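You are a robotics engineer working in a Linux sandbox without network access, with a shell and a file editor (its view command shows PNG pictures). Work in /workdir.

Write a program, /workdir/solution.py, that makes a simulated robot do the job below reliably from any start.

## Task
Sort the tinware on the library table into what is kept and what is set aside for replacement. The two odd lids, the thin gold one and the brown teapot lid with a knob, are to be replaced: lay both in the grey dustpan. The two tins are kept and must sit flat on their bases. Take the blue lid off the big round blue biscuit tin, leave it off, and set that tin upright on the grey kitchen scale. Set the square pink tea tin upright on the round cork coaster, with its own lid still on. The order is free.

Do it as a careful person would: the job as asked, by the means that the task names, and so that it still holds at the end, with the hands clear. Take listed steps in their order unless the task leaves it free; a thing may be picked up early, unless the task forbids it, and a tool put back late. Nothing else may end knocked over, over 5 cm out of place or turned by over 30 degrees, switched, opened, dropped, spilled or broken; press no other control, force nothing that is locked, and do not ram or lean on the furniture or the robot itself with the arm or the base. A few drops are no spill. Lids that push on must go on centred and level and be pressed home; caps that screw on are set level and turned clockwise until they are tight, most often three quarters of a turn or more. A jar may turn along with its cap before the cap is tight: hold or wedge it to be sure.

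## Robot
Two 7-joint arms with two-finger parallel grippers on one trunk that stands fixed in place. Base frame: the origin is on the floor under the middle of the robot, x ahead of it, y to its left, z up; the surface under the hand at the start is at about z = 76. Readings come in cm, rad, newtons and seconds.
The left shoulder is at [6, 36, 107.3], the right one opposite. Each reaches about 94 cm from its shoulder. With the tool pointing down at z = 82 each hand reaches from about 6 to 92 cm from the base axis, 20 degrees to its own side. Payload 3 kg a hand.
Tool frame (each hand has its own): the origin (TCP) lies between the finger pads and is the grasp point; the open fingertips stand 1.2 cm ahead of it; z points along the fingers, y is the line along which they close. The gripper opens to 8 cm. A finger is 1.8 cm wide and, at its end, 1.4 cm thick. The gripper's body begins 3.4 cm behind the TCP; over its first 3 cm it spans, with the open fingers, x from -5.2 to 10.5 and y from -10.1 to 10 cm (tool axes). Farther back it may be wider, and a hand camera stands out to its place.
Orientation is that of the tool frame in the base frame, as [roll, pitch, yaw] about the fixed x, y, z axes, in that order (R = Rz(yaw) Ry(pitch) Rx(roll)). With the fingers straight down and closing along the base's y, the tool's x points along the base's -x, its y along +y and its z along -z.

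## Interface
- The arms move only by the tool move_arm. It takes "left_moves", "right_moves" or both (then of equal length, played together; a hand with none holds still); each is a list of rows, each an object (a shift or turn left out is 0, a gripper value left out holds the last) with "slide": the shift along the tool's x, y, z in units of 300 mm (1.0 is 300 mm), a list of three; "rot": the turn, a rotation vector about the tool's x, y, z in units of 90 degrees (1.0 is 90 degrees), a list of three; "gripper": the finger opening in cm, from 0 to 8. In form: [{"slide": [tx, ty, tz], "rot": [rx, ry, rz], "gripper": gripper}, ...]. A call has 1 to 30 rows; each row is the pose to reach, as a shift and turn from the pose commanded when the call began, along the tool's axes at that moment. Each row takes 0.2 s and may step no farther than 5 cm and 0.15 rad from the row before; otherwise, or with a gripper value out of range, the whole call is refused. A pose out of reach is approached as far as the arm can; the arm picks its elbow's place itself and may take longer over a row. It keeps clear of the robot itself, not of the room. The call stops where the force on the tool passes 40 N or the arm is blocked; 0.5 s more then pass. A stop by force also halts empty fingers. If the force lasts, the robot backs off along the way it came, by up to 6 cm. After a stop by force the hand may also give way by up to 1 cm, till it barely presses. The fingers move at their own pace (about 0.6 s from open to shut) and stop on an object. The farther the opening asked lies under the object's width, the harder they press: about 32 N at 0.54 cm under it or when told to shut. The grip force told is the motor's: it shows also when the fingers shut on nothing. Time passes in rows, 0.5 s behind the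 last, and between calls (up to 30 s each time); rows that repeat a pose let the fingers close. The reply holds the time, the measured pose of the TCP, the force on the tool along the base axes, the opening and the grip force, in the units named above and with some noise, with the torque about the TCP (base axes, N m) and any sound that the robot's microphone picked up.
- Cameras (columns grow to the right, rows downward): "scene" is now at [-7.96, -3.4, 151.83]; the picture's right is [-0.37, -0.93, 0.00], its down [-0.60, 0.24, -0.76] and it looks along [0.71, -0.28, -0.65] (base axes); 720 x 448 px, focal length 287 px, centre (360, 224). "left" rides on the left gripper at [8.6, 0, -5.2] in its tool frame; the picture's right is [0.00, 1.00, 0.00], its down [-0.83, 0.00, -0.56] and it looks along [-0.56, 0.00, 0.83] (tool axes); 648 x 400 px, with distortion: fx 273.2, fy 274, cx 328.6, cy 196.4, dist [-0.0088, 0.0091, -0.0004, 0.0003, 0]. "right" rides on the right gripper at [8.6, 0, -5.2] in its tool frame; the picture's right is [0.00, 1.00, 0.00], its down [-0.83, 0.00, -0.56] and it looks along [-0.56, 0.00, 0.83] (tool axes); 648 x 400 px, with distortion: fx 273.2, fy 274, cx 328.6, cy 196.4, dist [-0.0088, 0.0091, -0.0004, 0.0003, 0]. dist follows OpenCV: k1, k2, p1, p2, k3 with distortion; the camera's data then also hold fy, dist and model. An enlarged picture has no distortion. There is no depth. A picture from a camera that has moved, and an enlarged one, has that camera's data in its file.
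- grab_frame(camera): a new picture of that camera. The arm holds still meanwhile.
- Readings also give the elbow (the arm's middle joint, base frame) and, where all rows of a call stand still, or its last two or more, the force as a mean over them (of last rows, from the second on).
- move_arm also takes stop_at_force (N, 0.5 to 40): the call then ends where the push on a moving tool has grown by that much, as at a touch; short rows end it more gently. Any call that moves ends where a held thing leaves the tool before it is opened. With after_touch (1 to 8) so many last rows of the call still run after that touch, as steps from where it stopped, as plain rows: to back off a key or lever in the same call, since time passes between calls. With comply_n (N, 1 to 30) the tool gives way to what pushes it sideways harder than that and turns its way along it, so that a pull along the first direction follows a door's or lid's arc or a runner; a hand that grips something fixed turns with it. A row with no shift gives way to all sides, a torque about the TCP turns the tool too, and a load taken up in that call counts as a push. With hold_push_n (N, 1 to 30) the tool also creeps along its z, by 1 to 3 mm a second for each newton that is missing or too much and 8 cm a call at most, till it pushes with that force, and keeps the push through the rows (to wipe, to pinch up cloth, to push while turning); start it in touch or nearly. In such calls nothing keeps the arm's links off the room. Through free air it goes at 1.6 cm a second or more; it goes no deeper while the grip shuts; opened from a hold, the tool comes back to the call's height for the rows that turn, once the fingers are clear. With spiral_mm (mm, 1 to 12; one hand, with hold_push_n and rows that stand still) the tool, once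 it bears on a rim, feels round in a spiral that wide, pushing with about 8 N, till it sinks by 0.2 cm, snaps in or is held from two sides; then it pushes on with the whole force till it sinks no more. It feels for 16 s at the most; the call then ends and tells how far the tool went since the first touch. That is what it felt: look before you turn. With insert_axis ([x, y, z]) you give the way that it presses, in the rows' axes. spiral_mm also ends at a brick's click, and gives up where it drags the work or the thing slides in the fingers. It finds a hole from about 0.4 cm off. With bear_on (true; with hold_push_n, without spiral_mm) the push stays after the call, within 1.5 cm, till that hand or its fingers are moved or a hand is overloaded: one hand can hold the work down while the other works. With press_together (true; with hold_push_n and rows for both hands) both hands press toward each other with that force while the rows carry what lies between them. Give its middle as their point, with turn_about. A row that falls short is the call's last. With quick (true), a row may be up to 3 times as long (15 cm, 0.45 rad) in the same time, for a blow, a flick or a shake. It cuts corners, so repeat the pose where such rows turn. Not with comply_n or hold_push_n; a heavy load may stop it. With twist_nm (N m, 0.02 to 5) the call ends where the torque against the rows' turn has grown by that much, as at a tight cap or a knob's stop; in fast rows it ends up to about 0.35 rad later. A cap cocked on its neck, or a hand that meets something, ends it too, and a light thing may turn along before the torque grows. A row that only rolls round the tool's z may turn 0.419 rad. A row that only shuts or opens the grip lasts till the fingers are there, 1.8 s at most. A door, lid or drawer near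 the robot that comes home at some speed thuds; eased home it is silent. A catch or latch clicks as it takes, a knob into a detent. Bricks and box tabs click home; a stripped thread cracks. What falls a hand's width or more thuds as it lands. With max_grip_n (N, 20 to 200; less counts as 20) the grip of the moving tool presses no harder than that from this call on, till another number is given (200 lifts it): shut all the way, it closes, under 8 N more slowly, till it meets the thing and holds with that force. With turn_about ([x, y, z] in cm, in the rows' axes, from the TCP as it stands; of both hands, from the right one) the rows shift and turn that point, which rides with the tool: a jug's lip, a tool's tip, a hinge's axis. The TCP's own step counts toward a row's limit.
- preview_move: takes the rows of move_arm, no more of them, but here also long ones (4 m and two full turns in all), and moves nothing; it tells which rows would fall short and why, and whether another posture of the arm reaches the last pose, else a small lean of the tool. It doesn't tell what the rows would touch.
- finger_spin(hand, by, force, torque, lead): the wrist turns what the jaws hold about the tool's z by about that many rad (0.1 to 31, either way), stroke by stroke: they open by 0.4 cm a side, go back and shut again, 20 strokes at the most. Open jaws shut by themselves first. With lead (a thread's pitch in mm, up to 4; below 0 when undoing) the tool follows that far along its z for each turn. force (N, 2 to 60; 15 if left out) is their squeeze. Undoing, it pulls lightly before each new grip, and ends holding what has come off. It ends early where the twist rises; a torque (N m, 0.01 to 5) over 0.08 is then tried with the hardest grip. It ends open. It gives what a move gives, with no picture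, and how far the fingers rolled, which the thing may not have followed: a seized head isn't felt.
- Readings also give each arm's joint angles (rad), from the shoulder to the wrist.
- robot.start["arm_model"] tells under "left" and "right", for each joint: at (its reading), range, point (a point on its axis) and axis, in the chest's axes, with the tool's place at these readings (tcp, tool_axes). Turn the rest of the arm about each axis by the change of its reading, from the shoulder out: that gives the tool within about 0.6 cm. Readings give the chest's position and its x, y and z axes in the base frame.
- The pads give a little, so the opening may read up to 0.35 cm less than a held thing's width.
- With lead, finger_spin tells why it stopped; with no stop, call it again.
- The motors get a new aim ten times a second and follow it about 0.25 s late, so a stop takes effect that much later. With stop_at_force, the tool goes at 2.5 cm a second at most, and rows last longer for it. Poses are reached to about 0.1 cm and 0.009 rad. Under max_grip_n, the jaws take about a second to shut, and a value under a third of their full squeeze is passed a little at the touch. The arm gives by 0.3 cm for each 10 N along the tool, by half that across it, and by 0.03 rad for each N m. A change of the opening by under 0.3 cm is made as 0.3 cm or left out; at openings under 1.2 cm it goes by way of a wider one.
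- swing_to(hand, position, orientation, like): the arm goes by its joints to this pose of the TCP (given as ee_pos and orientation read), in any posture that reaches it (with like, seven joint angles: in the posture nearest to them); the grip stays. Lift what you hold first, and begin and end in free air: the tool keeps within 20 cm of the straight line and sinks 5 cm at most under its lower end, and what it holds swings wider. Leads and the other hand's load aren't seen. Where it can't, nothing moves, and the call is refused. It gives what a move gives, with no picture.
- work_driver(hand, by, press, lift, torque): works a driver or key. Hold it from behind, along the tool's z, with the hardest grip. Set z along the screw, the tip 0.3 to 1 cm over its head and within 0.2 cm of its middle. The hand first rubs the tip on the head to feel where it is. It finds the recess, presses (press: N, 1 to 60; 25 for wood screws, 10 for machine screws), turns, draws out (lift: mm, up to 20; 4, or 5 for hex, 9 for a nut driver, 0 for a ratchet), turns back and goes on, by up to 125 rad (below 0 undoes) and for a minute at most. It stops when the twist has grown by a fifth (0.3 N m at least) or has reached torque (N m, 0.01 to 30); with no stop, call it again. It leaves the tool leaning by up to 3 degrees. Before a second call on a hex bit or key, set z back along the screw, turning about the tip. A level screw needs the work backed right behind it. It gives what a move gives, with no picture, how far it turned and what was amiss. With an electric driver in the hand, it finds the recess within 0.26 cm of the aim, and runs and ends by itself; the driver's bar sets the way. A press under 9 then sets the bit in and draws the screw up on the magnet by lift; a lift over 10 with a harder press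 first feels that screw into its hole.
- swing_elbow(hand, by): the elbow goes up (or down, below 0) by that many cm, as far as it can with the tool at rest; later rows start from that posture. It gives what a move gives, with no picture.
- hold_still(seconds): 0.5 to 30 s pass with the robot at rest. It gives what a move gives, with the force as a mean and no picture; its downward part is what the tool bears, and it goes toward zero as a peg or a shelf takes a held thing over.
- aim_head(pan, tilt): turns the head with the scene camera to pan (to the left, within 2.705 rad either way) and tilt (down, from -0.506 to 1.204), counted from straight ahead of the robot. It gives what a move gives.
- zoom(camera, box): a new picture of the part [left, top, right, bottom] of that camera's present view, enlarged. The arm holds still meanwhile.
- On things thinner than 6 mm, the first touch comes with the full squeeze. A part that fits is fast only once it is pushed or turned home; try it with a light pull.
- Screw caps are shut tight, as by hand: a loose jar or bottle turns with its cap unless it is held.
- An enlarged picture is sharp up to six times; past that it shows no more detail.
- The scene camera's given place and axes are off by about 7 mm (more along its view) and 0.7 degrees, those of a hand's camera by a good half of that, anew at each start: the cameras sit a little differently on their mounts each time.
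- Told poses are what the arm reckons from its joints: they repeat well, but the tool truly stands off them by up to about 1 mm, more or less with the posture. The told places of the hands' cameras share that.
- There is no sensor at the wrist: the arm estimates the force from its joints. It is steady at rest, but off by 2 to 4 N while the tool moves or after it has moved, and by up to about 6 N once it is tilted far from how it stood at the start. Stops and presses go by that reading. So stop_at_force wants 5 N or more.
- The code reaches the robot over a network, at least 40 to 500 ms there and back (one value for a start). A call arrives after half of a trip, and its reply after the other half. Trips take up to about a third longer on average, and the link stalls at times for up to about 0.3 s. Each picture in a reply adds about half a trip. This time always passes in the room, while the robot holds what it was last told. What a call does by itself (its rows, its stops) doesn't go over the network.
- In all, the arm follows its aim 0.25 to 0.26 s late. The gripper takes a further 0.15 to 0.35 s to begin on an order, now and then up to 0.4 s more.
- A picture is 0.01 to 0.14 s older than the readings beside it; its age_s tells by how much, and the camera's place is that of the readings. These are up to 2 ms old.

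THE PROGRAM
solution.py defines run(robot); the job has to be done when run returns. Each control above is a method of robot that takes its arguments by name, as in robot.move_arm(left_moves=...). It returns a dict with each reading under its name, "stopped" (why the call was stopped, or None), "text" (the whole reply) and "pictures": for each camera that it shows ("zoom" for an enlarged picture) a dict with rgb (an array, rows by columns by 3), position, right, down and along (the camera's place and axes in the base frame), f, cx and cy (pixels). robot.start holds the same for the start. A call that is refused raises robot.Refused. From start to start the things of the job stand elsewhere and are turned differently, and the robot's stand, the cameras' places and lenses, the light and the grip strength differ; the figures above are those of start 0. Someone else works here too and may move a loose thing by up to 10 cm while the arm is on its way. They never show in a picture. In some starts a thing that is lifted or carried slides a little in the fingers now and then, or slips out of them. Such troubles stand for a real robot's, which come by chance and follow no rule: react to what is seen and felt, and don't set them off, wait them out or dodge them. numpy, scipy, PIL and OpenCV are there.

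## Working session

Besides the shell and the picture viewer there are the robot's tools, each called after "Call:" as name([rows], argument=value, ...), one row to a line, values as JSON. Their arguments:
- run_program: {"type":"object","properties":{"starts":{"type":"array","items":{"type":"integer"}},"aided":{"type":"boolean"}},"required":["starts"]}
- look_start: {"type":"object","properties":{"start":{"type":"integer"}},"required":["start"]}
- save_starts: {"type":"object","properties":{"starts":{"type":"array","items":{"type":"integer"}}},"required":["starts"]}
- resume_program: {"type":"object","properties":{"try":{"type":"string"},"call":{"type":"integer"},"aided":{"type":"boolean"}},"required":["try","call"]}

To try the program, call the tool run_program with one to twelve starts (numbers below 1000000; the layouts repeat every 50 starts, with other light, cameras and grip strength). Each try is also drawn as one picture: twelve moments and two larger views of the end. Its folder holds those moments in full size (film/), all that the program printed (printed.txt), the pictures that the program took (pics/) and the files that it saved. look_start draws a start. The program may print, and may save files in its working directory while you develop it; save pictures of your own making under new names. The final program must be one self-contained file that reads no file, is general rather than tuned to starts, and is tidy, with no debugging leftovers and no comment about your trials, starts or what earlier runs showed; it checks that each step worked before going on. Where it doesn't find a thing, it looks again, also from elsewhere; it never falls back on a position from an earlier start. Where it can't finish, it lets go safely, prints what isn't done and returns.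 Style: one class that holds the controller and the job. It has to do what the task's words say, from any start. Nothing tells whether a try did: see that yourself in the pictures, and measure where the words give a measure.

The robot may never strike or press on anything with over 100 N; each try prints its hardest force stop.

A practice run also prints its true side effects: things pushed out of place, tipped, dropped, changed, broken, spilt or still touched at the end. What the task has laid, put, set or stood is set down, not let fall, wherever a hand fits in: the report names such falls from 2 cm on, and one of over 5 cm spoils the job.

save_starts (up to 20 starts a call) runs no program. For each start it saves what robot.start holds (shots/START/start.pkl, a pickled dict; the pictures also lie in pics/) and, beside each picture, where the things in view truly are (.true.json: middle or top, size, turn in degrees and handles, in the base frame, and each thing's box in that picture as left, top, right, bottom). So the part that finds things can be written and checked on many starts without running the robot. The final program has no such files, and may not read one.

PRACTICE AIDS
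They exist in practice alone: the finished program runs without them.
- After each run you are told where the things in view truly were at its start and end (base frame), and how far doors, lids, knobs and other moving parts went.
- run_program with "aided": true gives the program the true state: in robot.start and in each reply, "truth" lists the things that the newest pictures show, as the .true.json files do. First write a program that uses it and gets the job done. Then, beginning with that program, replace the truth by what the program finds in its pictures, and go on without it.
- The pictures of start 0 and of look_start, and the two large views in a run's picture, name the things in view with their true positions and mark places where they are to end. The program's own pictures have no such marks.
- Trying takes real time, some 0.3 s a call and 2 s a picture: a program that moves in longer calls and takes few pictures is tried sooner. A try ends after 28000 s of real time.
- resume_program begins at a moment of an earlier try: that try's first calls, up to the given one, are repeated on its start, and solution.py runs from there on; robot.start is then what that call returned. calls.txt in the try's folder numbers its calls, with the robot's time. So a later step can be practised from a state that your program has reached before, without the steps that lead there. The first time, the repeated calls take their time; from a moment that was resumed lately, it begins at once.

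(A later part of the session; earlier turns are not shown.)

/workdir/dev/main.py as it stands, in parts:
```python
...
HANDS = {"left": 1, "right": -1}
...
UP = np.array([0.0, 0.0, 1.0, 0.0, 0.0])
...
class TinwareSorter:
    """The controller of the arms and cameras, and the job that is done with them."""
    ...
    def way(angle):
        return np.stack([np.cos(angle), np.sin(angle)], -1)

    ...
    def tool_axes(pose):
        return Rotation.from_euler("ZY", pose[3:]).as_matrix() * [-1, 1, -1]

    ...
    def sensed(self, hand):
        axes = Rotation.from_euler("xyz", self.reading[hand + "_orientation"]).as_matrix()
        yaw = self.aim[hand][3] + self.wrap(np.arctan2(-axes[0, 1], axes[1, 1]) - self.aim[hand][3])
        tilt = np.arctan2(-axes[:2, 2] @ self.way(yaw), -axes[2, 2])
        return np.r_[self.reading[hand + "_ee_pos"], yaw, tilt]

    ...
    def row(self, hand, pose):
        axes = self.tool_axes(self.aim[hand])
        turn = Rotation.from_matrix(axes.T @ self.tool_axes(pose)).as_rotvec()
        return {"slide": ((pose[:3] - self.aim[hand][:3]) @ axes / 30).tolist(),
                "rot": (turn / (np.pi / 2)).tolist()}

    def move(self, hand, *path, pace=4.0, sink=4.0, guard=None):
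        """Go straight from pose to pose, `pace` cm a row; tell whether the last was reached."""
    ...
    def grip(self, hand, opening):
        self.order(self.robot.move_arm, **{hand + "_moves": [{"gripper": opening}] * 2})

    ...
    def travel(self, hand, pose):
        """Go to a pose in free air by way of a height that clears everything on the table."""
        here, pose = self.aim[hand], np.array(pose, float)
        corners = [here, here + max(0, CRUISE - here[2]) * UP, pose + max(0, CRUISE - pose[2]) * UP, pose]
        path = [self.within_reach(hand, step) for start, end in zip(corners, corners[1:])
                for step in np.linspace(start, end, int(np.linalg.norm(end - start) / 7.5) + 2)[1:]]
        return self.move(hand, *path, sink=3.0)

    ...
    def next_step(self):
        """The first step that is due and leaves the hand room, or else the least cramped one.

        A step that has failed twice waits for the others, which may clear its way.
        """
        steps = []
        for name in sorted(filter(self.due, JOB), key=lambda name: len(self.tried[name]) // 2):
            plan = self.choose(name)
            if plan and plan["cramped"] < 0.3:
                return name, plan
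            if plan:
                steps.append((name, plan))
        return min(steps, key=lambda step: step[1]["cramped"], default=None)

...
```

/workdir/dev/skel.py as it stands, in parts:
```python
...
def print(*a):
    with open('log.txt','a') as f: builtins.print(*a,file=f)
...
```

Call:
run_program(starts=[50,51,53,54,56,57,61,62,63,65,68,69], aided=true)

```text
start 50: the program ran to its end; ended at 300 s after 160 calls; force stops 0; side effects: none; picture: runs/023_start50/film.png
truly, at the start (base frame, cm): wax tin lid middle [45.2, 19.0, 85.2], turned -90.0 degrees; dustpan top [34.3, -40.7, 76.5], turned 92.0 degrees; teapot lid middle [56.7, -12.4, 78.0], turned 160.0 degrees; biscuit tin middle [52.0, 20.0, 80.2], turned -90.0 degrees; kitchen scale pan top [84.8, 9.0, 77.8], turned -90.0 degrees; tea tin middle [37.2, -18.1, 81.6], turned 97.0 degrees; coaster middle [53.8, 0.7, 76.3], turned 81.0 degrees; lid middle [52.0, 20.0, 84.8], turned -90.0 degrees; lid middle [37.2, -18.1, 86.7], turned 97.0 degrees; mug middle [64.0, -26.0, 80.7], turned -70.0 degrees; kitchen scale tare button middle [74.4, 3.5, 77.9], slid to -0.0 (shut 0.0, open 0.2); kitchen scale middle [83.0, 9.0, 76.9], turned -90.0 degrees; teaspoon middle [54.0, -37.0, 76.7], turned -85.0 degrees; kettle lid middle [87.4, -25.6, 97.5], turned to -0.0 degrees (shut 0.0, open 82.0); mug middle [69.0, -40.0, 80.7], turned -120.0 degrees; desk lamp middle [89.1, 49.0, 98.8], turned -78.0 degrees
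truly, at the end (base frame, cm): wax tin lid middle [29.1, -40.5, 76.8], turned -119.0 degrees; dustpan top [34.3, -40.7, 76.5], turned 92.0 degrees; teapot lid middle [39.1, -39.9, 78.4], turned 175.0 degrees; biscuit tin middle [85.2, 9.6, 82.0], turned -95.0 degrees; tea tin middle [53.9, 0.6, 82.2], turned 105.0 degrees; coaster middle [53.8, 0.7, 76.3], turned 81.0 degrees; lid middle [46.0, 44.0, 77.7], turned -90.0 degrees; dustpan middle [34.4, -44.5, 79.2], turned 92.0 degrees; water jug middle [63.0, -79.0, 86.5], turned 70.0 degrees; book middle [61.0, -58.0, 77.5], turned -179.0 degrees; book middle [62.0, 66.0, 77.5], turned 38.0 degrees; teaspoon middle [54.0, -37.0, 76.7], turned -85.0 degrees
truly, parts that move: kitchen scale tare button slides from 0 (shut) to 2 (open) mm: -0 at the start, -0 to -0 on the way, -0 at the end; kettle lid turns from 0 (shut) to 82 (open) degrees: -0 at the start, -0 to -0 on the way, -0 at the end; kettle switch turns from 0 (shut) to 14 (open) degrees: 0 at the start, 0 to 0 on the way, 0 at the end; middle table drawer slides from 0 (shut) to 281 (open) mm: 0 at the start, 0 to 0 on the way, 0 at the end; left table drawer slides from 0 (shut) to 281 (open) mm: 0 at the start, 0 to 0 on the way, 0 at the end; right table drawer slides from 0 (shut) to 281 (open) mm: 0 at the start, 0 to 0 on the way, 0 at the end
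The tinware is sorted.

start 51: the program ran to its end; ended at 306 s after 160 calls; force stops 0; side effects: none; picture: runs/023_start51/film.png
truly, at the start (base frame, cm): wax tin lid middle [50.2, 19.0, 85.2], turned -90.0 degrees; dustpan top [39.8, -36.6, 76.5], turned 96.0 degrees; teapot lid middle [64.6, -11.6, 78.0], turned -113.0 degrees; biscuit tin middle [57.0, 20.0, 80.2], turned -90.0 degrees; kitchen scale pan top [89.8, 9.0, 77.8], turned -90.0 degrees; tea tin middle [34.2, 12.1, 81.6], turned 64.0 degrees; coaster middle [59.8, 2.0, 76.3], turned -76.0 degrees; lid middle [57.0, 20.0, 84.8], turned -90.0 degrees; mug middle [69.0, -26.0, 80.7], turned -70.0 degrees; lid middle [34.2, 12.1, 86.7], turned 64.0 degrees; dustpan middle [40.2, -40.4, 79.2], turned 96.0 degrees; teaspoon middle [59.0, -37.0, 76.7], turned -85.0 degrees; mug middle [74.0, -40.0, 80.7], turned -120.0 degrees; kettle switch middle [81.7, -28.1, 79.8], turned to 0.0 degrees (shut 0.0, open 14.0); kettle lid middle [92.4, -25.6, 97.5], turned to -0.0 degrees (shut 0.0, open 82.0); milk jug middle [85.0, -11.0, 81.0], turned 90.0 degrees
truly, at the end (base frame, cm): wax tin lid middle [34.8, -36.5, 76.8], turned -91.0 degrees; dustpan top [39.8, -36.6, 76.5], turned 96.0 degrees; teapot lid middle [44.6, -35.4, 78.4], turned -83.0 degrees; biscuit tin middle [90.0, 9.7, 82.0], turned -94.0 degrees; kitchen scale pan top [89.8, 9.0, 77.8], turned -90.0 degrees; tea tin middle [59.8, 1.9, 82.2], turned 60.0 degrees; coaster middle [59.8, 2.0, 76.3], turned -76.0 degrees; lid middle [51.3, 43.9, 77.7], turned -90.0 degrees; dustpan middle [40.2, -40.4, 79.2], turned 96.0 degrees; water jug middle [68.0, -79.0, 86.5], turned 70.0 degrees; book middle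 [66.0, -58.0, 77.5], turned -179.0 degrees; book middle [67.0, 66.0, 77.5], turned 38.0 degrees
truly, parts that move: kettle switch turns from 0 (shut) to 14 (open) degrees: 0 at the start, 0 to 0 on the way, 0 at the end; kettle lid turns from 0 (shut) to 82 (open) degrees: -0 at the start, -0 to -0 on the way, -0 at the end; middle table drawer slides from 0 (shut) to 281 (open) mm: 0 at the start, 0 to 0 on the way, 0 at the end; kitchen scale tare button slides from 0 (shut) to 2 (open) mm: -0 at the start, -0 to -0 on the way, -0 at the end; left table drawer slides from 0 (shut) to 281 (open) mm: 0 at the start, 0 to 0 on the way, 0 at the end; right table drawer slides from 0 (shut) to 281 (open) mm: 0 at the start, 0 to 0 on the way, 0 at the end
The tinware is sorted.

start 53: the program ran to its end; ended at 362 s after 160 calls; force stops 0; side effects: none; picture: runs/023_start53/film.png
truly, at the start (base frame, cm): wax tin lid middle [45.2, 14.0, 85.2], turned -90.0 degrees; dustpan top [38.0, -36.9, 76.5], turned -91.0 degrees; teapot lid middle [56.5, -14.2, 78.0], turned -4.0 degrees; biscuit tin middle [52.0, 15.0, 80.2], turned -90.0 degrees; kitchen scale pan top [84.8, 4.0, 77.8], turned -90.0 degrees; tea tin middle [34.9, -4.9, 81.6], turned 6.0 degrees; coaster middle [59.8, -2.2, 76.3], turned 85.0 degrees; lid middle [52.0, 15.0, 84.8], turned -90.0 degrees; lid middle [34.9, -4.9, 86.7], turned 6.0 degrees; mug middle [64.0, -31.0, 80.7], turned -70.0 degrees; dustpan middle [38.1, -33.1, 79.2], turned -91.0 degrees; milk jug middle [80.0, -16.0, 81.0], turned 90.0 degrees; teaspoon middle [54.0, -42.0, 76.7], turned -85.0 degrees; kettle switch middle [76.7, -33.1, 79.8], turned to 0.0 degrees (shut 0.0, open 14.0);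 kettle lid middle [87.4, -30.6, 97.5], turned to -0.0 degrees (shut 0.0, open 82.0); kitchen scale tare button middle [74.4, -1.5, 77.9], slid to -0.0 (shut 0.0, open 0.2)
truly, at the end (base frame, cm): wax tin lid middle [43.0, -37.6, 76.8], turned -107.0 degrees; dustpan top [38.0, -36.9, 76.5], turned -91.0 degrees; teapot lid middle [33.0, -37.2, 78.4], turned -4.0 degrees; biscuit tin middle [85.0, 4.2, 82.0], turned -87.0 degrees; tea tin middle [59.6, -2.3, 82.2], turned 15.0 degrees; coaster middle [59.8, -2.2, 76.3], turned 85.0 degrees; book middle [61.0, -63.0, 77.5], turned -179.0 degrees; book middle [62.0, 61.0, 77.5], turned 38.0 degrees; lid middle [46.0, 39.0, 77.7], turned -90.0 degrees; teaspoon middle [54.0, -42.0, 76.7], turned -85.0 degrees; dustpan middle [38.1, -33.1, 79.2], turned -91.0 degrees; water jug middle [63.0, -84.0, 86.5], turned 70.0 degrees; right table drawer middle [41.1, -58.3, 65.3], slid to 0.0 (shut 0.0, open 28.1)
truly, parts that move: kettle switch turns from 0 (shut) to 14 (open) degrees: 0 at the start, 0 to 0 on the way, 0 at the end; kettle lid turns from 0 (shut) to 82 (open) degrees: -0 at the start, -0 to -0 on the way, -0 at the end; kitchen scale tare button slides from 0 (shut) to 2 (open) mm: -0 at the start, -0 to -0 on the way, -0 at the end; right table drawer slides from 0 (shut) to 281 (open) mm: 0 at the start, 0 to 0 on the way, 0 at the end; middle table drawer slides from 0 (shut) to 281 (open) mm: 0 at the start, 0 to 0 on the way, 0 at the end; left table drawer slides from 0 (shut) to 281 (open) mm: 0 at the start, 0 to 0 on the way, 0 at the end
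The tinware is sorted.

start 54: the program ran to its end; ended at 324 s after 156 calls; force stops 0; side effects: none; picture: runs/023_start54/film.png
truly, at the start (base frame, cm): wax tin lid middle [50.2, 19.0, 85.2], turned -90.0 degrees; dustpan top [42.0, -27.0, 76.5], turned -90.0 degrees; teapot lid middle [66.6, -12.5, 78.0], turned 109.0 degrees; biscuit tin middle [57.0, 20.0, 80.2], turned -90.0 degrees; kitchen scale pan top [89.8, 9.0, 77.8], turned -90.0 degrees; tea tin middle [42.4, 4.4, 81.6], turned -89.0 degrees; coaster middle [65.5, 1.5, 76.3], turned 9.0 degrees; lid middle [57.0, 20.0, 84.8], turned -90.0 degrees; lid middle [42.4, 4.4, 86.7], turned -89.0 degrees; mug middle [69.0, -26.0, 80.7], turned -70.0 degrees; dustpan middle [42.0, -23.2, 79.2], turned -90.0 degrees; kettle lid middle [92.4, -25.6, 97.5], turned to -0.0 degrees (shut 0.0, open 82.0); teaspoon middle [59.0, -37.0, 76.7], turned -85.0 degrees; mug middle [74.0, -40.0, 80.7], turned -120.0 degrees; kettle switch middle [81.7, -28.1, 79.8], turned to 0.0 degrees (shut 0.0, open 14.0); milk jug middle [85.0, -11.0, 81.0], turned 90.0 degrees
truly, at the end (base frame, cm): wax tin lid middle [47.3, -27.4, 76.8], turned -90.0 degrees; dustpan top [42.0, -27.0, 76.5], turned -90.0 degrees; teapot lid middle [35.9, -30.6, 78.4], turned 169.0 degrees; biscuit tin middle [90.2, 9.9, 82.0], turned -94.0 degrees; tea tin middle [65.7, 1.7, 82.2], turned -90.0 degrees; coaster middle [65.5, 1.5, 76.3], turned 9.0 degrees; lid middle [51.1, 44.1, 77.7], turned -91.0 degrees; water jug middle [68.0, -79.0, 86.5], turned 70.0 degrees; book middle [66.0, -58.0, 77.5], turned -179.0 degrees; book middle [67.0, 66.0, 77.5], turned 38.0 degrees
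truly, parts that move: kettle lid turns from 0 (shut) to 82 (open) degrees: -0 at the start, -0 to -0 on the way, -0 at the end; kettle switch turns from 0 (shut) to 14 (open) degrees: 0 at the start, 0 to 0 on the way, 0 at the end; middle table drawer slides from 0 (shut) to 281 (open) mm: 0 at the start, 0 to 0 on the way, 0 at the end; kitchen scale tare button slides from 0 (shut) to 2 (open) mm: -0 at the start, -0 to -0 on the way, -0 at the end; right table drawer slides from 0 (shut) to 281 (open) mm: 0 at the start, 0 to 0 on the way, 0 at the end; left table drawer slides from 0 (shut) to 281 (open) mm: 0 at the start, 0 to 0 on the way, 0 at the end
The tinware is sorted.

start 56: the program ran to its end; ended at 332 s after 157 calls; force stops 0; side effects: none; picture: runs/023_start56/film.png
truly, at the start (base frame, cm): wax tin lid middle [40.2, 19.0, 85.2], turned -90.0 degrees; dustpan top [32.0, -27.0, 76.5], turned -90.0 degrees; teapot lid middle [53.0, -12.0, 78.0], turned -90.0 degrees; biscuit tin middle [47.0, 20.0, 80.2], turned -90.0 degrees; kitchen scale pan top [79.8, 9.0, 77.8], turned -90.0 degrees; tea tin middle [33.8, 1.9, 81.6], turned 67.0 degrees; coaster middle [48.2, 1.8, 76.3], turned 71.0 degrees; mug middle [59.0, -26.0, 80.7], turned -70.0 degrees; kettle lid middle [82.4, -25.6, 97.5], turned to -0.0 degrees (shut 0.0, open 82.0); kettle switch middle [71.7, -28.1, 79.8], turned to 0.0 degrees (shut 0.0, open 14.0); milk jug middle [75.0, -11.0, 81.0], turned 90.0 degrees; lid middle [47.0, 20.0, 84.8], turned -90.0 degrees; kettle middle [81.7, -28.3, 87.4], turned -105.0 degrees; mug middle [64.0, -40.0, 80.7], turned -120.0 degrees; kitchen scale tare button middle [69.4, 3.5, 77.9], slid to -0.0 (shut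 0.0, open 0.2); teaspoon middle [49.0, -37.0, 76.7], turned -85.0 degrees
truly, at the end (base frame, cm): wax tin lid middle [36.9, -27.4, 76.8], turned -120.0 degrees; dustpan top [32.0, -27.0, 76.5], turned -90.0 degrees; teapot lid middle [27.0, -27.5, 78.4], turned -90.0 degrees; biscuit tin middle [79.9, 9.6, 82.0], turned -88.0 degrees; tea tin middle [48.1, 1.8, 82.2], turned 60.0 degrees; coaster middle [48.2, 1.8, 76.3], turned 71.0 degrees; water jug middle [58.0, -79.0, 86.5], turned 70.0 degrees; book middle [56.0, -58.0, 77.5], turned -179.0 degrees; lid middle [41.1, 44.0, 77.7], turned -90.0 degrees; book middle [57.0, 66.0, 77.5], turned 38.0 degrees; teaspoon middle [49.0, -37.0, 76.7], turned -85.0 degrees
truly, parts that move: kettle lid turns from 0 (shut) to 82 (open) degrees: -0 at the start, -0 to -0 on the way, -0 at the end; kettle switch turns from 0 (shut) to 14 (open) degrees: 0 at the start, 0 to 0 on the way, 0 at the end; kitchen scale tare button slides from 0 (shut) to 2 (open) mm: -0 at the start, -0 to -0 on the way, -0 at the end; middle table drawer slides from 0 (shut) to 281 (open) mm: 0 at the start, 0 to 0 on the way, 0 at the end; desk lamp switch slides from 0 (shut) to 2 (open) mm: -0 at the start, -0 to -0 on the way, -0 at the end
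The tinware is sorted.

start 57: the program ran to its end; ended at 320 s after 155 calls; force stops 0; side effects: none; picture: runs/023_start57/film.png
truly, at the start (base frame, cm): wax tin lid middle [50.2, 9.0, 85.2], turned -90.0 degrees; dustpan top [42.0, -40.6, 76.5], turned -86.0 degrees; teapot lid middle [64.5, -20.8, 78.0], turned -175.0 degrees; biscuit tin middle [57.0, 10.0, 80.2], turned -90.0 degrees; kitchen scale pan top [89.8, -1.0, 77.8], turned -90.0 degrees; tea tin middle [38.3, -3.4, 81.6], turned -128.0 degrees; coaster middle [67.0, -9.0, 76.3], turned -90.0 degrees; lid middle [57.0, 10.0, 84.8], turned -90.0 degrees; mug middle [69.0, -36.0, 80.7], turned -70.0 degrees; lid middle [38.3, -3.4, 86.7], turned -128.0 degrees; kettle lid middle [92.4, -35.6, 97.5], turned to -0.0 degrees (shut 0.0, open 82.0); dustpan middle [41.7, -36.8, 79.2], turned -86.0 degrees; kettle switch middle [81.7, -38.1, 79.8], turned to 0.0 degrees (shut 0.0, open 14.0); teaspoon middle [59.0, -47.0, 76.7], turned -85.0 degrees; milk jug middle [85.0, -21.0, 81.0], turned 90.0 degrees; mug middle [74.0, -50.0, 80.7], turned -120.0 degrees
truly, at the end (base frame, cm): wax tin lid middle [47.2, -40.6, 76.8], turned -92.0 degrees; dustpan top [42.0, -40.6, 76.5], turned -86.0 degrees; teapot lid middle [37.1, -41.2, 78.4], turned -161.0 degrees; biscuit tin middle [88.4, 0.4, 82.0], turned -94.0 degrees; tea tin middle [66.7, -9.2, 82.2], turned -135.0 degrees; coaster middle [67.0, -9.0, 76.3], turned -90.0 degrees; dustpan middle [41.7, -36.8, 79.2], turned -86.0 degrees; teaspoon middle [59.0, -47.0, 76.7], turned -85.0 degrees; book middle [66.0, -68.0, 77.5], turned -179.0 degrees; book middle [67.0, 56.0, 77.5], turned 38.0 degrees; lid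 middle [50.9, 34.0, 77.7], turned -90.0 degrees
truly, parts that move: kettle lid turns from 0 (shut) to 82 (open) degrees: -0 at the start, -0 to -0 on the way, -0 at the end; kettle switch turns from 0 (shut) to 14 (open) degrees: 0 at the start, 0 to 0 on the way, 0 at the end; kitchen scale tare button slides from 0 (shut) to 2 (open) mm: -0 at the start, -0 to -0 on the way, -0 at the end; middle table drawer slides from 0 (shut) to 281 (open) mm: 0 at the start, 0 to 0 on the way, 0 at the end; left table drawer slides from 0 (shut) to 281 (open) mm: 0 at the start, 0 to 0 on the way, 0 at the end; right table drawer slides from 0 (shut) to 281 (open) mm: 0 at the start, 0 to 0 on the way, 0 at the end
The tinware is sorted.

start 61: the program ran to its end; ended at 328 s after 158 calls; force stops 0; side effects: none; picture: runs/023_start61/film.png
truly, at the start (base frame, cm): wax tin lid middle [45.2, 14.0, 85.2], turned -90.0 degrees; dustpan top [36.1, -31.7, 76.5], turned 95.0 degrees; teapot lid middle [58.0, -17.0, 78.0], turned -90.0 degrees; biscuit tin middle [52.0, 15.0, 80.2], turned -90.0 degrees; kitchen scale pan top [84.8, 4.0, 77.8], turned -90.0 degrees; tea tin middle [33.3, -2.1, 81.6], turned -138.0 degrees; coaster middle [59.6, -2.9, 76.3], turned 93.0 degrees; lid middle [52.0, 15.0, 84.8], turned -90.0 degrees; lid middle [33.3, -2.1, 86.7], turned -138.0 degrees; mug middle [64.0, -31.0, 80.7], turned -70.0 degrees; dustpan middle [36.4, -35.5, 79.2], turned 95.0 degrees; teaspoon middle [54.0, -42.0, 76.7], turned -85.0 degrees; kettle lid middle [87.4, -30.6, 97.5], turned to -0.0 degrees (shut 0.0, open 82.0); milk jug middle [80.0, -16.0, 81.0], turned 90.0 degrees; kettle switch middle [76.7, -33.1, 79.8], turned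 to 0.0 degrees (shut 0.0, open 14.0); kitchen scale tare button middle [74.4, -1.5, 77.9], slid to -0.0 (shut 0.0, open 0.2)
truly, at the end (base frame, cm): wax tin lid middle [31.2, -31.3, 76.8], turned -104.0 degrees; dustpan top [36.1, -31.7, 76.5], turned 95.0 degrees; teapot lid middle [41.3, -30.7, 78.4], turned -90.0 degrees; biscuit tin middle [84.9, 4.5, 82.0], turned -89.0 degrees; tea tin middle [59.4, -2.8, 82.2], turned -135.0 degrees; coaster middle [59.6, -2.9, 76.3], turned 93.0 degrees; book middle [61.0, -63.0, 77.5], turned -179.0 degrees; lid middle [45.6, 39.1, 77.7], turned -90.0 degrees; book middle [62.0, 61.0, 77.5], turned 38.0 degrees; teaspoon middle [54.0, -42.0, 76.7], turned -85.0 degrees; water jug middle [63.0, -84.0, 86.5], turned 70.0 degrees; dustpan middle [36.4, -35.5, 79.2], turned 95.0 degrees; right table drawer middle [41.1, -58.3, 65.3], slid to 0.0 (shut 0.0, open 28.1)
truly, parts that move: kettle lid turns from 0 (shut) to 82 (open) degrees: -0 at the start, -0 to -0 on the way, -0 at the end; kettle switch turns from 0 (shut) to 14 (open) degrees: 0 at the start, 0 to 0 on the way, 0 at the end; kitchen scale tare button slides from 0 (shut) to 2 (open) mm: -0 at the start, -0 to -0 on the way, -0 at the end; right table drawer slides from 0 (shut) to 281 (open) mm: 0 at the start, 0 to 0 on the way, 0 at the end; middle table drawer slides from 0 (shut) to 281 (open) mm: 0 at the start, 0 to 0 on the way, 0 at the end; left table drawer slides from 0 (shut) to 281 (open) mm: 0 at the start, 0 to 0 on the way, 0 at the end
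The tinware is sorted.

start 62: the program ran to its end; ended at 309 s after 159 calls; force stops 0; side effects: none; picture: runs/023_start62/film.png
truly, at the start (base frame, cm): wax tin lid middle [50.2, 29.0, 85.2], turned -90.0 degrees; dustpan top [39.2, -31.2, 76.5], turned 95.0 degrees; teapot lid middle [67.4, -0.9, 78.0], turned -175.0 degrees; biscuit tin middle [57.0, 30.0, 80.2], turned -90.0 degrees; kitchen scale pan top [89.8, 19.0, 77.8], turned -90.0 degrees; tea tin middle [48.7, -2.5, 81.6], turned 171.0 degrees; coaster middle [63.1, 12.6, 76.3], turned 83.0 degrees; lid middle [48.7, -2.5, 86.7], turned 171.0 degrees; lid middle [57.0, 30.0, 84.8], turned -90.0 degrees; mug middle [69.0, -16.0, 80.7], turned -70.0 degrees; kettle lid middle [92.4, -15.6, 97.5], turned to -0.0 degrees (shut 0.0, open 82.0); teaspoon middle [59.0, -27.0, 76.7], turned -85.0 degrees; mug middle [74.0, -30.0, 80.7], turned -120.0 degrees; kettle switch middle [81.7, -18.1, 79.8], turned to 0.0 degrees (shut 0.0, open 14.0); milk jug middle [85.0, -1.0, 81.0], turned 90.0 degrees; dustpan middle [39.5, -35.0, 79.2], turned 95.0 degrees
truly, at the end (base frame, cm): wax tin lid middle [34.1, -31.3, 76.8], turned -126.0 degrees; dustpan top [39.2, -31.2, 76.5], turned 95.0 degrees; teapot lid middle [43.9, -30.2, 78.4], turned -147.0 degrees; biscuit tin middle [90.2, 19.5, 82.0], turned -94.0 degrees; tea tin middle [62.9, 12.6, 82.2], turned 165.0 degrees; coaster middle [63.1, 12.6, 76.3], turned 83.0 degrees; lid middle [51.0, 54.0, 77.7], turned -90.0 degrees; water jug middle [68.0, -69.0, 86.5], turned 70.0 degrees
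truly, parts that move: kettle lid turns from 0 (shut) to 82 (open) degrees: -0 at the start, -0 to -0 on the way, -0 at the end; kettle switch turns from 0 (shut) to 14 (open) degrees: 0 at the start, 0 to 0 on the way, 0 at the end; middle table drawer slides from 0 (shut) to 281 (open) mm: 0 at the start, 0 to 0 on the way, 0 at the end; kitchen scale tare button slides from 0 (shut) to 2 (open) mm: -0 at the start, -0 to -0 on the way, -0 at the end; left table drawer slides from 0 (shut) to 281 (open) mm: 0 at the start, 0 to 0 on the way, 0 at the end; right table drawer slides from 0 (shut) to 281 (open) mm: 0 at the start, 0 to 0 on the way, 0 at the end
The tinware is sorted.

start 63: the program ran to its end; ended at 419 s after 185 calls; force stops 0; side effects: none; picture: runs/023_start63/film.png
truly, at the start (base frame, cm): wax tin lid middle [50.2, 19.0, 85.2], turned -90.0 degrees; dustpan top [39.2, -35.4, 76.5], turned 89.0 degrees; teapot lid middle [67.3, -11.4, 78.0], turned -94.0 degrees; biscuit tin middle [57.0, 20.0, 80.2], turned -90.0 degrees; kitchen scale pan top [89.8, 9.0, 77.8], turned -90.0 degrees; tea tin middle [52.3, 2.7, 81.6], turned 0.0 degrees; coaster middle [69.7, 1.7, 76.3], turned 0.0 degrees; lid middle [57.0, 20.0, 84.8], turned -90.0 degrees; mug middle [69.0, -26.0, 80.7], turned -70.0 degrees; lid middle [52.3, 2.7, 86.7], turned 0.0 degrees; kettle lid middle [92.4, -25.6, 97.5], turned to -0.0 degrees (shut 0.0, open 82.0); kettle switch middle [81.7, -28.1, 79.8], turned to 0.0 degrees (shut 0.0, open 14.0); mug middle [74.0, -40.0, 80.7], turned -120.0 degrees; milk jug middle [85.0, -11.0, 81.0], turned 90.0 degrees; teaspoon middle [59.0, -37.0, 76.7], turned -85.0 degrees; kettle middle [91.6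, -28.3, 87.4], turned -105.0 degrees
truly, at the end (base frame, cm): wax tin lid middle [34.2, -35.9, 76.8], turned -90.0 degrees; dustpan top [39.2, -35.4, 76.5], turned 89.0 degrees; teapot lid middle [44.3, -34.9, 78.4], turned -67.0 degrees; biscuit tin middle [90.1, 9.5, 82.0], turned -94.0 degrees; tea tin middle [69.8, 2.0, 82.2], turned 0.0 degrees; coaster middle [69.7, 1.7, 76.3], turned 0.0 degrees; lid middle [50.9, 44.0, 77.7], turned -90.0 degrees; dustpan middle [39.1, -39.2, 79.2], turned 89.0 degrees; water jug middle [68.0, -79.0, 86.5], turned 70.0 degrees; book middle [66.0, -58.0, 77.5], turned -179.0 degrees; book middle [67.0, 66.0, 77.5], turned 38.0 degrees
truly, parts that move: kettle lid turns from 0 (shut) to 82 (open) degrees: -0 at the start, -0 to -0 on the way, -0 at the end; kettle switch turns from 0 (shut) to 14 (open) degrees: 0 at the start, 0 to 0 on the way, 0 at the end; middle table drawer slides from 0 (shut) to 281 (open) mm: 0 at the start, 0 to 0 on the way, 0 at the end; kitchen scale tare button slides from 0 (shut) to 2 (open) mm: -0 at the start, -0 to -0 on the way, -0 at the end; left table drawer slides from 0 (shut) to 281 (open) mm: 0 at the start, 0 to 0 on the way, 0 at the end; right table drawer slides from 0 (shut) to 281 (open) mm: 0 at the start, 0 to 0 on the way, 0 at the end
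The tinware is sorted.

start 65: the program ran to its end; ended at 339 s after 161 calls; force stops 0; side effects: none; picture: runs/023_start65/film.png
truly, at the start (base frame, cm): wax tin lid middle [50.2, 19.0, 85.2], turned -90.0 degrees; dustpan top [38.1, -31.1, 76.5], turned 91.0 degrees; teapot lid middle [54.9, -5.5, 78.0], turned -65.0 degrees; biscuit tin middle [57.0, 20.0, 80.2], turned -90.0 degrees; kitchen scale pan top [89.8, 9.0, 77.8], turned -90.0 degrees; tea tin middle [38.9, -10.0, 81.6], turned 68.0 degrees; coaster middle [69.1, 1.6, 76.3], turned -159.0 degrees; lid middle [57.0, 20.0, 84.8], turned -90.0 degrees; mug middle [69.0, -26.0, 80.7], turned -70.0 degrees; kettle lid middle [92.4, -25.6, 97.5], turned to -0.0 degrees (shut 0.0, open 82.0); kettle switch middle [81.7, -28.1, 79.8], turned to 0.0 degrees (shut 0.0, open 14.0); lid middle [38.9, -10.0, 86.7], turned 68.0 degrees; milk jug middle [85.0, -11.0, 81.0], turned 90.0 degrees; mug middle [74.0, -40.0, 80.7], turned -120.0 degrees; teaspoon middle [59.0, -37.0, 76.7], turned -85.0 degrees; kettle middle [91.6, -28.3, 87.4], turned -105.0 degrees
truly, at the end (base frame, cm): wax tin lid middle [33.0, -30.5, 76.8], turned -120.0 degrees; dustpan top [38.1, -31.1, 76.5], turned 91.0 degrees; teapot lid middle [43.1, -30.2, 78.4], turned -64.0 degrees; biscuit tin middle [89.8, 9.3, 82.0], turned -94.0 degrees; tea tin middle [69.1, 1.6, 82.2], turned 61.0 degrees; coaster middle [69.1, 1.6, 76.3], turned -159.0 degrees; lid middle [50.9, 44.0, 77.7], turned -90.0 degrees; water jug middle [68.0, -79.0, 86.5], turned 70.0 degrees; book middle [66.0, -58.0, 77.5], turned -179.0 degrees; book middle [67.0, 66.0, 77.5], turned 38.0 degrees
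truly, parts that move: kettle lid turns from 0 (shut) to 82 (open) degrees: -0 at the start, -0 to -0 on the way, -0 at the end; kettle switch turns from 0 (shut) to 14 (open) degrees: 0 at the start, 0 to 0 on the way, 0 at the end; kitchen scale tare button slides from 0 (shut) to 2 (open) mm: -0 at the start, -0 to -0 on the way, -0 at the end; middle table drawer slides from 0 (shut) to 281 (open) mm: 0 at the start, 0 to 0 on the way, 0 at the end; left table drawer slides from 0 (shut) to 281 (open) mm: 0 at the start, 0 to 0 on the way, 0 at the end; right table drawer slides from 0 (shut) to 281 (open) mm: 0 at the start, 0 to 0 on the way, 0 at the end
The tinware is sorted.

start 68: the program ran to its end; ended at 331 s after 161 calls; force stops 0; side effects: none; picture: runs/023_start68/film.png
truly, at the start (base frame, cm): wax tin lid middle [45.2, 19.0, 85.2], turned -90.0 degrees; dustpan top [34.2, -30.3, 76.5], turned 86.0 degrees; teapot lid middle [64.0, -12.2, 78.0], turned -114.0 degrees; biscuit tin middle [52.0, 20.0, 80.2], turned -90.0 degrees; kitchen scale pan top [84.8, 9.0, 77.8], turned -90.0 degrees; tea tin middle [34.5, 11.0, 81.6], turned -101.0 degrees; coaster middle [51.5, -9.4, 76.3], turned -2.0 degrees; lid middle [52.0, 20.0, 84.8], turned -90.0 degrees; mug middle [64.0, -26.0, 80.7], turned -70.0 degrees; lid middle [34.5, 11.0, 86.7], turned -101.0 degrees; kettle lid middle [87.4, -25.6, 97.5], turned to -0.0 degrees (shut 0.0, open 82.0); kettle switch middle [76.7, -28.1, 79.8], turned to 0.0 degrees (shut 0.0, open 14.0); mug middle [69.0, -40.0, 80.7], turned -120.0 degrees; teaspoon middle [54.0, -37.0, 76.7], turned -85.0 degrees; milk jug middle [80.0, -11.0, 81.0], turned 90.0 degrees; dustpan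 middle [33.9, -34.1, 79.2], turned 86.0 degrees
truly, at the end (base frame, cm): wax tin lid middle [29.2, -29.5, 76.8], turned -134.0 degrees; dustpan top [34.2, -30.3, 76.5], turned 86.0 degrees; teapot lid middle [39.2, -30.3, 78.4], turned -114.0 degrees; biscuit tin middle [85.2, 9.6, 82.0], turned -68.0 degrees; tea tin middle [51.5, -9.5, 82.2], turned -120.0 degrees; coaster middle [51.5, -9.4, 76.3], turned -2.0 degrees; lid middle [45.8, 44.0, 77.7], turned -90.0 degrees; water jug middle [63.0, -79.0, 86.5], turned 70.0 degrees; book middle [61.0, -58.0, 77.5], turned -179.0 degrees; book middle [62.0, 66.0, 77.5], turned 38.0 degrees; teaspoon middle [54.0, -37.0, 76.7], turned -85.0 degrees
truly, parts that move: kettle lid turns from 0 (shut) to 82 (open) degrees: -0 at the start, -0 to -0 on the way, -0 at the end; kettle switch turns from 0 (shut) to 14 (open) degrees: 0 at the start, 0 to 0 on the way, 0 at the end; kitchen scale tare button slides from 0 (shut) to 2 (open) mm: -0 at the start, -0 to -0 on the way, -0 at the end; middle table drawer slides from 0 (shut) to 281 (open) mm: 0 at the start, 0 to 0 on the way, 0 at the end; left table drawer slides from 0 (shut) to 281 (open) mm: 0 at the start, 0 to 0 on the way, 0 at the end; right table drawer slides from 0 (shut) to 281 (open) mm: 0 at the start, 0 to 0 on the way, 0 at the end
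The tinware is sorted.

start 69: the program ran to its end; ended at 293 s after 160 calls; force stops 0; side effects: none; picture: runs/023_start69/film.png
truly, at the start (base frame, cm): wax tin lid middle [45.2, 19.0, 85.2], turned -90.0 degrees; dustpan top [35.0, -32.9, 76.5], turned 88.0 degrees; teapot lid middle [55.3, -12.1, 78.0], turned 14.0 degrees; biscuit tin middle [52.0, 20.0, 80.2], turned -90.0 degrees; kitchen scale pan top [84.8, 9.0, 77.8], turned -90.0 degrees; tea tin middle [35.1, 3.9, 81.6], turned 119.0 degrees; coaster middle [59.4, 1.4, 76.3], turned 79.0 degrees; lid middle [52.0, 20.0, 84.8], turned -90.0 degrees; mug middle [64.0, -26.0, 80.7], turned -70.0 degrees; kettle lid middle [87.4, -25.6, 97.5], turned to -0.0 degrees (shut 0.0, open 82.0); kettle switch middle [76.7, -28.1, 79.8], turned to 0.0 degrees (shut 0.0, open 14.0); mug middle [69.0, -40.0, 80.7], turned -120.0 degrees; milk jug middle [80.0, -11.0, 81.0], turned 90.0 degrees; kettle middle [86.7, -28.3, 87.4], turned -105.0 degrees; teaspoon middle [54.0, -37.0, 76.7], turned -85.0 degrees; lid middle [35.1, 3.9, 86.7], turned 119.0 degrees
truly, at the end (base frame, cm): wax tin lid middle [29.8, -32.3, 76.8], turned -135.0 degrees; dustpan top [35.0, -32.9, 76.5], turned 88.0 degrees; teapot lid middle [41.4, -29.5, 78.4], turned 14.0 degrees; biscuit tin middle [85.0, 9.6, 82.0], turned -94.0 degrees; tea tin middle [59.3, 1.4, 82.2], turned 120.0 degrees; coaster middle [59.4, 1.4, 76.3], turned 79.0 degrees; lid middle [46.0, 44.0, 77.7], turned -90.0 degrees; water jug middle [63.0, -79.0, 86.5], turned 70.0 degrees; book middle [61.0, -58.0, 77.5], turned -179.0 degrees; book middle [62.0, 66.0, 77.5], turned 38.0 degrees; teaspoon middle [54.0, -37.0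, 76.7], turned -85.0 degrees; dustpan middle [34.9, -36.7, 79.2], turned 88.0 degrees
truly, parts that move: kettle lid turns from 0 (shut) to 82 (open) degrees: -0 at the start, -0 to -0 on the way, -0 at the end; kettle switch turns from 0 (shut) to 14 (open) degrees: 0 at the start, 0 to 0 on the way, 0 at the end; kitchen scale tare button slides from 0 (shut) to 2 (open) mm: -0 at the start, -0 to -0 on the way, -0 at the end; middle table drawer slides from 0 (shut) to 281 (open) mm: 0 at the start, 0 to 0 on the way, 0 at the end; left table drawer slides from 0 (shut) to 281 (open) mm: 0 at the start, 0 to 0 on the way, 0 at the end; right table drawer slides from 0 (shut) to 281 (open) mm: 0 at the start, 0 to 0 on the way, 0 at the end
The tinware is sorted.
```

```bash
cd /workdir; python3 dev/sum.py 023 | cut -c1-190
```

```text
== 023_start50
   END gold [0.4, 5.2] z76.3 teapot [0.6, -4.8] z76.3 blue [-30.9, -42.0] z76.0 biscuit [0.4, 0.6] z77.8 tea [-0.1, -0.1] z76.6 tealid [0.0, 0.0, 9.8]
   plans gold:l4 teapot:r3 blue:l0 biscuit:l2 tea:l0 | touches 0.44 0.01 0.16 -0.11 -0.02 0.24 0.08 | previews failed 1
== 023_start51
   END gold [0.6, 5.0] z76.3 teapot [0.7, -4.9] z76.3 blue [-31.4, -41.0] z76.0 biscuit [0.2, 0.7] z77.8 tea [0.1, -0.0] z76.6 tealid [0.0, 0.0, 9.8]
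   plans gold:l2 teapot:r2 blue:l0 biscuit:l5 tea:r-0 | touches 0.28 0.04 0.02 -0.10 -0.02 0.00 0.23 | previews failed 0
== 023_start53
   FIND teapot lid scene False 0.00 n/a call 22 survey
   END gold [0.6, 5.0] z76.3 teapot [0.4, -5.0] z76.3 blue [-36.8, -37.1] z76.0 biscuit [0.2, 0.2] z77.8 tea [-0.1, 0.2] z76.6 tealid [0.0, 0.0, 9.8]
   plans gold:r1 teapot:l3 blue:l0 biscuit:l3 tea:r0 | touches 0.33 -0.06 0.26 -0.11 -0.03 0.04 -0.16 | previews failed 0
== 023_start54
   END gold [0.4, 5.3] z76.3 teapot [3.6, -6.1] z76.4 blue [-31.4, -41.4] z76.0 biscuit [0.4, 0.9] z77.8 tea [0.2, 0.2] z76.6 tealid [0.0, 0.0, 9.8]
   plans gold:r1 teapot:l6 blue:l0 biscuit:l5 tea:l0 | touches 0.35 -0.01 0.08 -0.14 -0.04 0.29 0.14 | previews failed 0
== 023_start56
   END gold [0.4, 4.9] z76.3 teapot [0.5, -5.0] z76.3 blue [-35.7, -37.6] z76.0 biscuit [0.1, 0.6] z77.8 tea [-0.0, 0.1] z76.6 tealid [0.0, 0.0, 9.8]
   plans gold:l2 teapot:l0 blue:l1 biscuit:l1 tea:r-0 | touches 0.33 -0.30 0.02 -0.15 -0.06 -0.10 0.42 | previews failed 0
== 023_start57
   END gold [0.4, 5.2] z76.3 teapot [0.3, -4.9] z76.3 blue [-30.9, -39.8] z76.0 biscuit [-1.4, 1.4] z77.8 tea [0.2, -0.3] z76.6 tealid [0.0, 0.0, 9.8]
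   plans gold:r1 teapot:r4 blue:l0 biscuit:l50 tea:r-0 | touches 0.34 -0.47 0.02 -0.20 -0.11 -0.33 -0.02 | previews failed 0
== 023_start61
   approach True ([-0.26, 0.1, 0.0],) shows 0.45 0.59 0.37 call 60
   END gold [0.8, 4.8] z76.3 teapot [0.5, -5.3] z76.3 blue [-35.3, -38.7] z76.0 biscuit [0.1, 0.5] z77.8 tea [0.1, 0.2] z76.6 tealid [0.0, 0.0, 9.8]
   plans gold:l1 teapot:l2 blue:l0 biscuit:l3 tea:l-0 | touches 0.41 -0.59 -0.02 -0.11 -0.03 -0.28 -0.20 | previews failed 0
== 023_start62
   END gold [0.3, 5.1] z76.3 teapot [0.6, -4.8] z76.3 blue [-31.7, -41.5] z76.0 biscuit [0.4, 0.5] z77.8 tea [-0.0, 0.2] z76.6 tealid [0.0, 0.0, 9.8]
   plans gold:l1 teapot:r2 blue:l0 biscuit:l3 tea:l0 | touches 0.40 0.04 0.10 -0.14 -0.04 0.09 -0.33 | previews failed 0
== 023_start63
   STOP right at [41.02, -17.82, 81.23, -0.83, -0.0] to [40.59, -20.16, 81.2, -0.79, 0.0] row 9 the held thing left the tool call 66 held teapot lid
   in_hand False w 0.0 f 30.3 [0.0, 0.0, 3.6]   call 66
   !! moved teapot lid [43.1, -15.4, 76.0, -1.13, 0.0] [48.2, -9.1, 76.0, -1.13, 0.0] call 76 approach teapot lid
   !! moved teapot lid [48.2, -9.1, 76.0, -1.13, 0.0] [49.2, -7.9, 76.0, -1.15, 0.0] call 77 approach teapot lid
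   approach False ([-6.02, -7.57, 0.0],) shows 0.61 -0.12 call 77
   END gold [-0.6, 5.0] z76.3 teapot [0.6, -5.1] z76.3 blue [-31.7, -41.5] z76.0 biscuit [0.3, 0.5] z77.8 tea [0.1, 0.3] z76.6 tealid [0.0, 0.0, 9.8]
   plans gold:l1 teapot:r2 teapot:r0 blue:l0 biscuit:l5 tea:l0 teapot:l4 | touches 0.31 -0.18 -0.12 -0.03 0.09 -0.06 0.09 | previews failed 0
== 023_start65
   FIND coaster scene False 0.30 ([-0.18, -0.13, 0.0],) call 161 survey
   END gold [0.7, 5.1] z76.3 teapot [0.8, -5.0] z76.3 blue [-31.9, -41.2] z76.0 biscuit [0.0, 0.3] z77.8 tea [0.0, 0.0] z76.6 tealid [0.0, 0.0, 9.8]
   plans gold:l1 teapot:l3 blue:l0 biscuit:l5 tea:l0 | touches 0.44 -0.25 0.01 -0.12 -0.03 -0.15 0.06 | previews failed 0
== 023_start68
   END gold [0.4, 5.0] z76.3 teapot [0.3, -5.0] z76.3 blue [-46.7, -23.6] z76.0 biscuit [0.4, 0.6] z77.8 tea [0.0, -0.1] z76.6 tealid [0.0, 0.0, 9.8]
   plans gold:l1 teapot:l3 blue:l0 biscuit:l2 tea:r0 | touches 0.44 0.14 0.07 -0.11 -0.04 -0.01 -0.04 | previews failed 0
== 023_start69
   END gold [0.4, 5.2] z76.3 teapot [3.6, -6.3] z76.4 blue [-31.6, -41.3] z76.0 biscuit [0.2, 0.6] z77.8 tea [-0.0, 0.1] z76.6 tealid [0.0, 0.0, 9.8]
   plans gold:l1 teapot:l2 blue:l0 biscuit:l2 tea:r-0 | touches 0.44 -0.08 0.08 -0.10 -0.04 0.12 -0.04 | previews failed 0
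```

```bash
cd /workdir && sed -i 's|len(self.tried\[name\]) // 2)|len(self.tried[name]) // 3)|; s|A step that has failed twice waits|A step that has failed three times waits|' dev/main.py && cat > dev/exp_two.py <<'EOF'

def run(robot):
    s=TinwareSorter(robot)
    out=open('exp.txt','w')
    def log(*a): print(*a,file=out,flush=True)
    def tr():
        for t in s.reading.get('truth',[]):
            if t['name']=='wax tin lid': return t['centre'],t.get('tilt')
    def state(tag):
        r=s.reading; log(tag,r['stopped'],r['left_ee_pos'],r['right_ee_pos'],'F',r['left_contact_force'],r['right_contact_force'],tr(),'|',r['text'][:300].replace('\n',' ') if 'short' in r['text'] else '')
    def pair(mid,gap,phi=-np.pi/2,tilt=TILT):
        return {h:np.r_[mid[:2]-gap*s.way(yaw),mid[2],yaw,tilt] for h,yaw in (('left',phi),('right',phi+np.pi))}
    def both(goal,pace=1.0,**kw):
        n=int(max(np.linalg.norm(goal[h][:3]-s.aim[h][:3]) for h in HANDS)/pace)+1
        rows={h+'_moves':[s.row(h,p) for p in np.linspace(s.aim[h],goal[h],n+1)[1:]] for h in HANDS}
        s.reading=robot.move_arm(**rows,**kw)
        s.aim={h:s.sensed(h) for h in HANDS}
    TILT=0.15
    lid=np.array([40.2,4.4,77.55])
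    s.move('left',s.aim['left']+8*UP,pace=1)
    for h,p in pair(lid+[0,0,12],12).items():
        s.grip(h,3.0); log('travel',s.travel(h,p))
    both(pair(lid+[0,0,3],6.2)); state('near')
    both(pair(lid,6.2),0.3,stop_at_force=7); state('down')
    both(pair(lid,5.1),0.2); state('in')
    both(pair(lid,5.1),0.2,hold_push_n=8,press_together=True); state('press')
    def shift(d,pace):
        both({h:s.aim[h]+np.r_[d,0,0] for h in HANDS},pace,hold_push_n=8,press_together=True)
    shift([0,0,9],0.5); state('lift')
    shift([-8,-18,0],1.5); state('go')
    shift([0,-20,0],1.5); state('go')
    shift([0,0,-6],0.4); state('lower')
EOF
sed -i 's/def pair(mid,gap,phi=-np.pi\/2,tilt=TILT)/def pair(mid,gap,phi=-np.pi\/2,tilt=0.15)/' dev/exp_two.py; cat dev/main.py dev/exp_two.py > solution.py; python3 -c "
import sys; sys.path.insert(0,'dev')
from main import *
print(TinwareSorter.tool_axes(np.array([0,0,0,0,0.15])).round(2))"
```

```text
[[-0.99  0.   -0.15]
 [-0.    1.   -0.  ]
 [ 0.15  0.   -0.99]]
```

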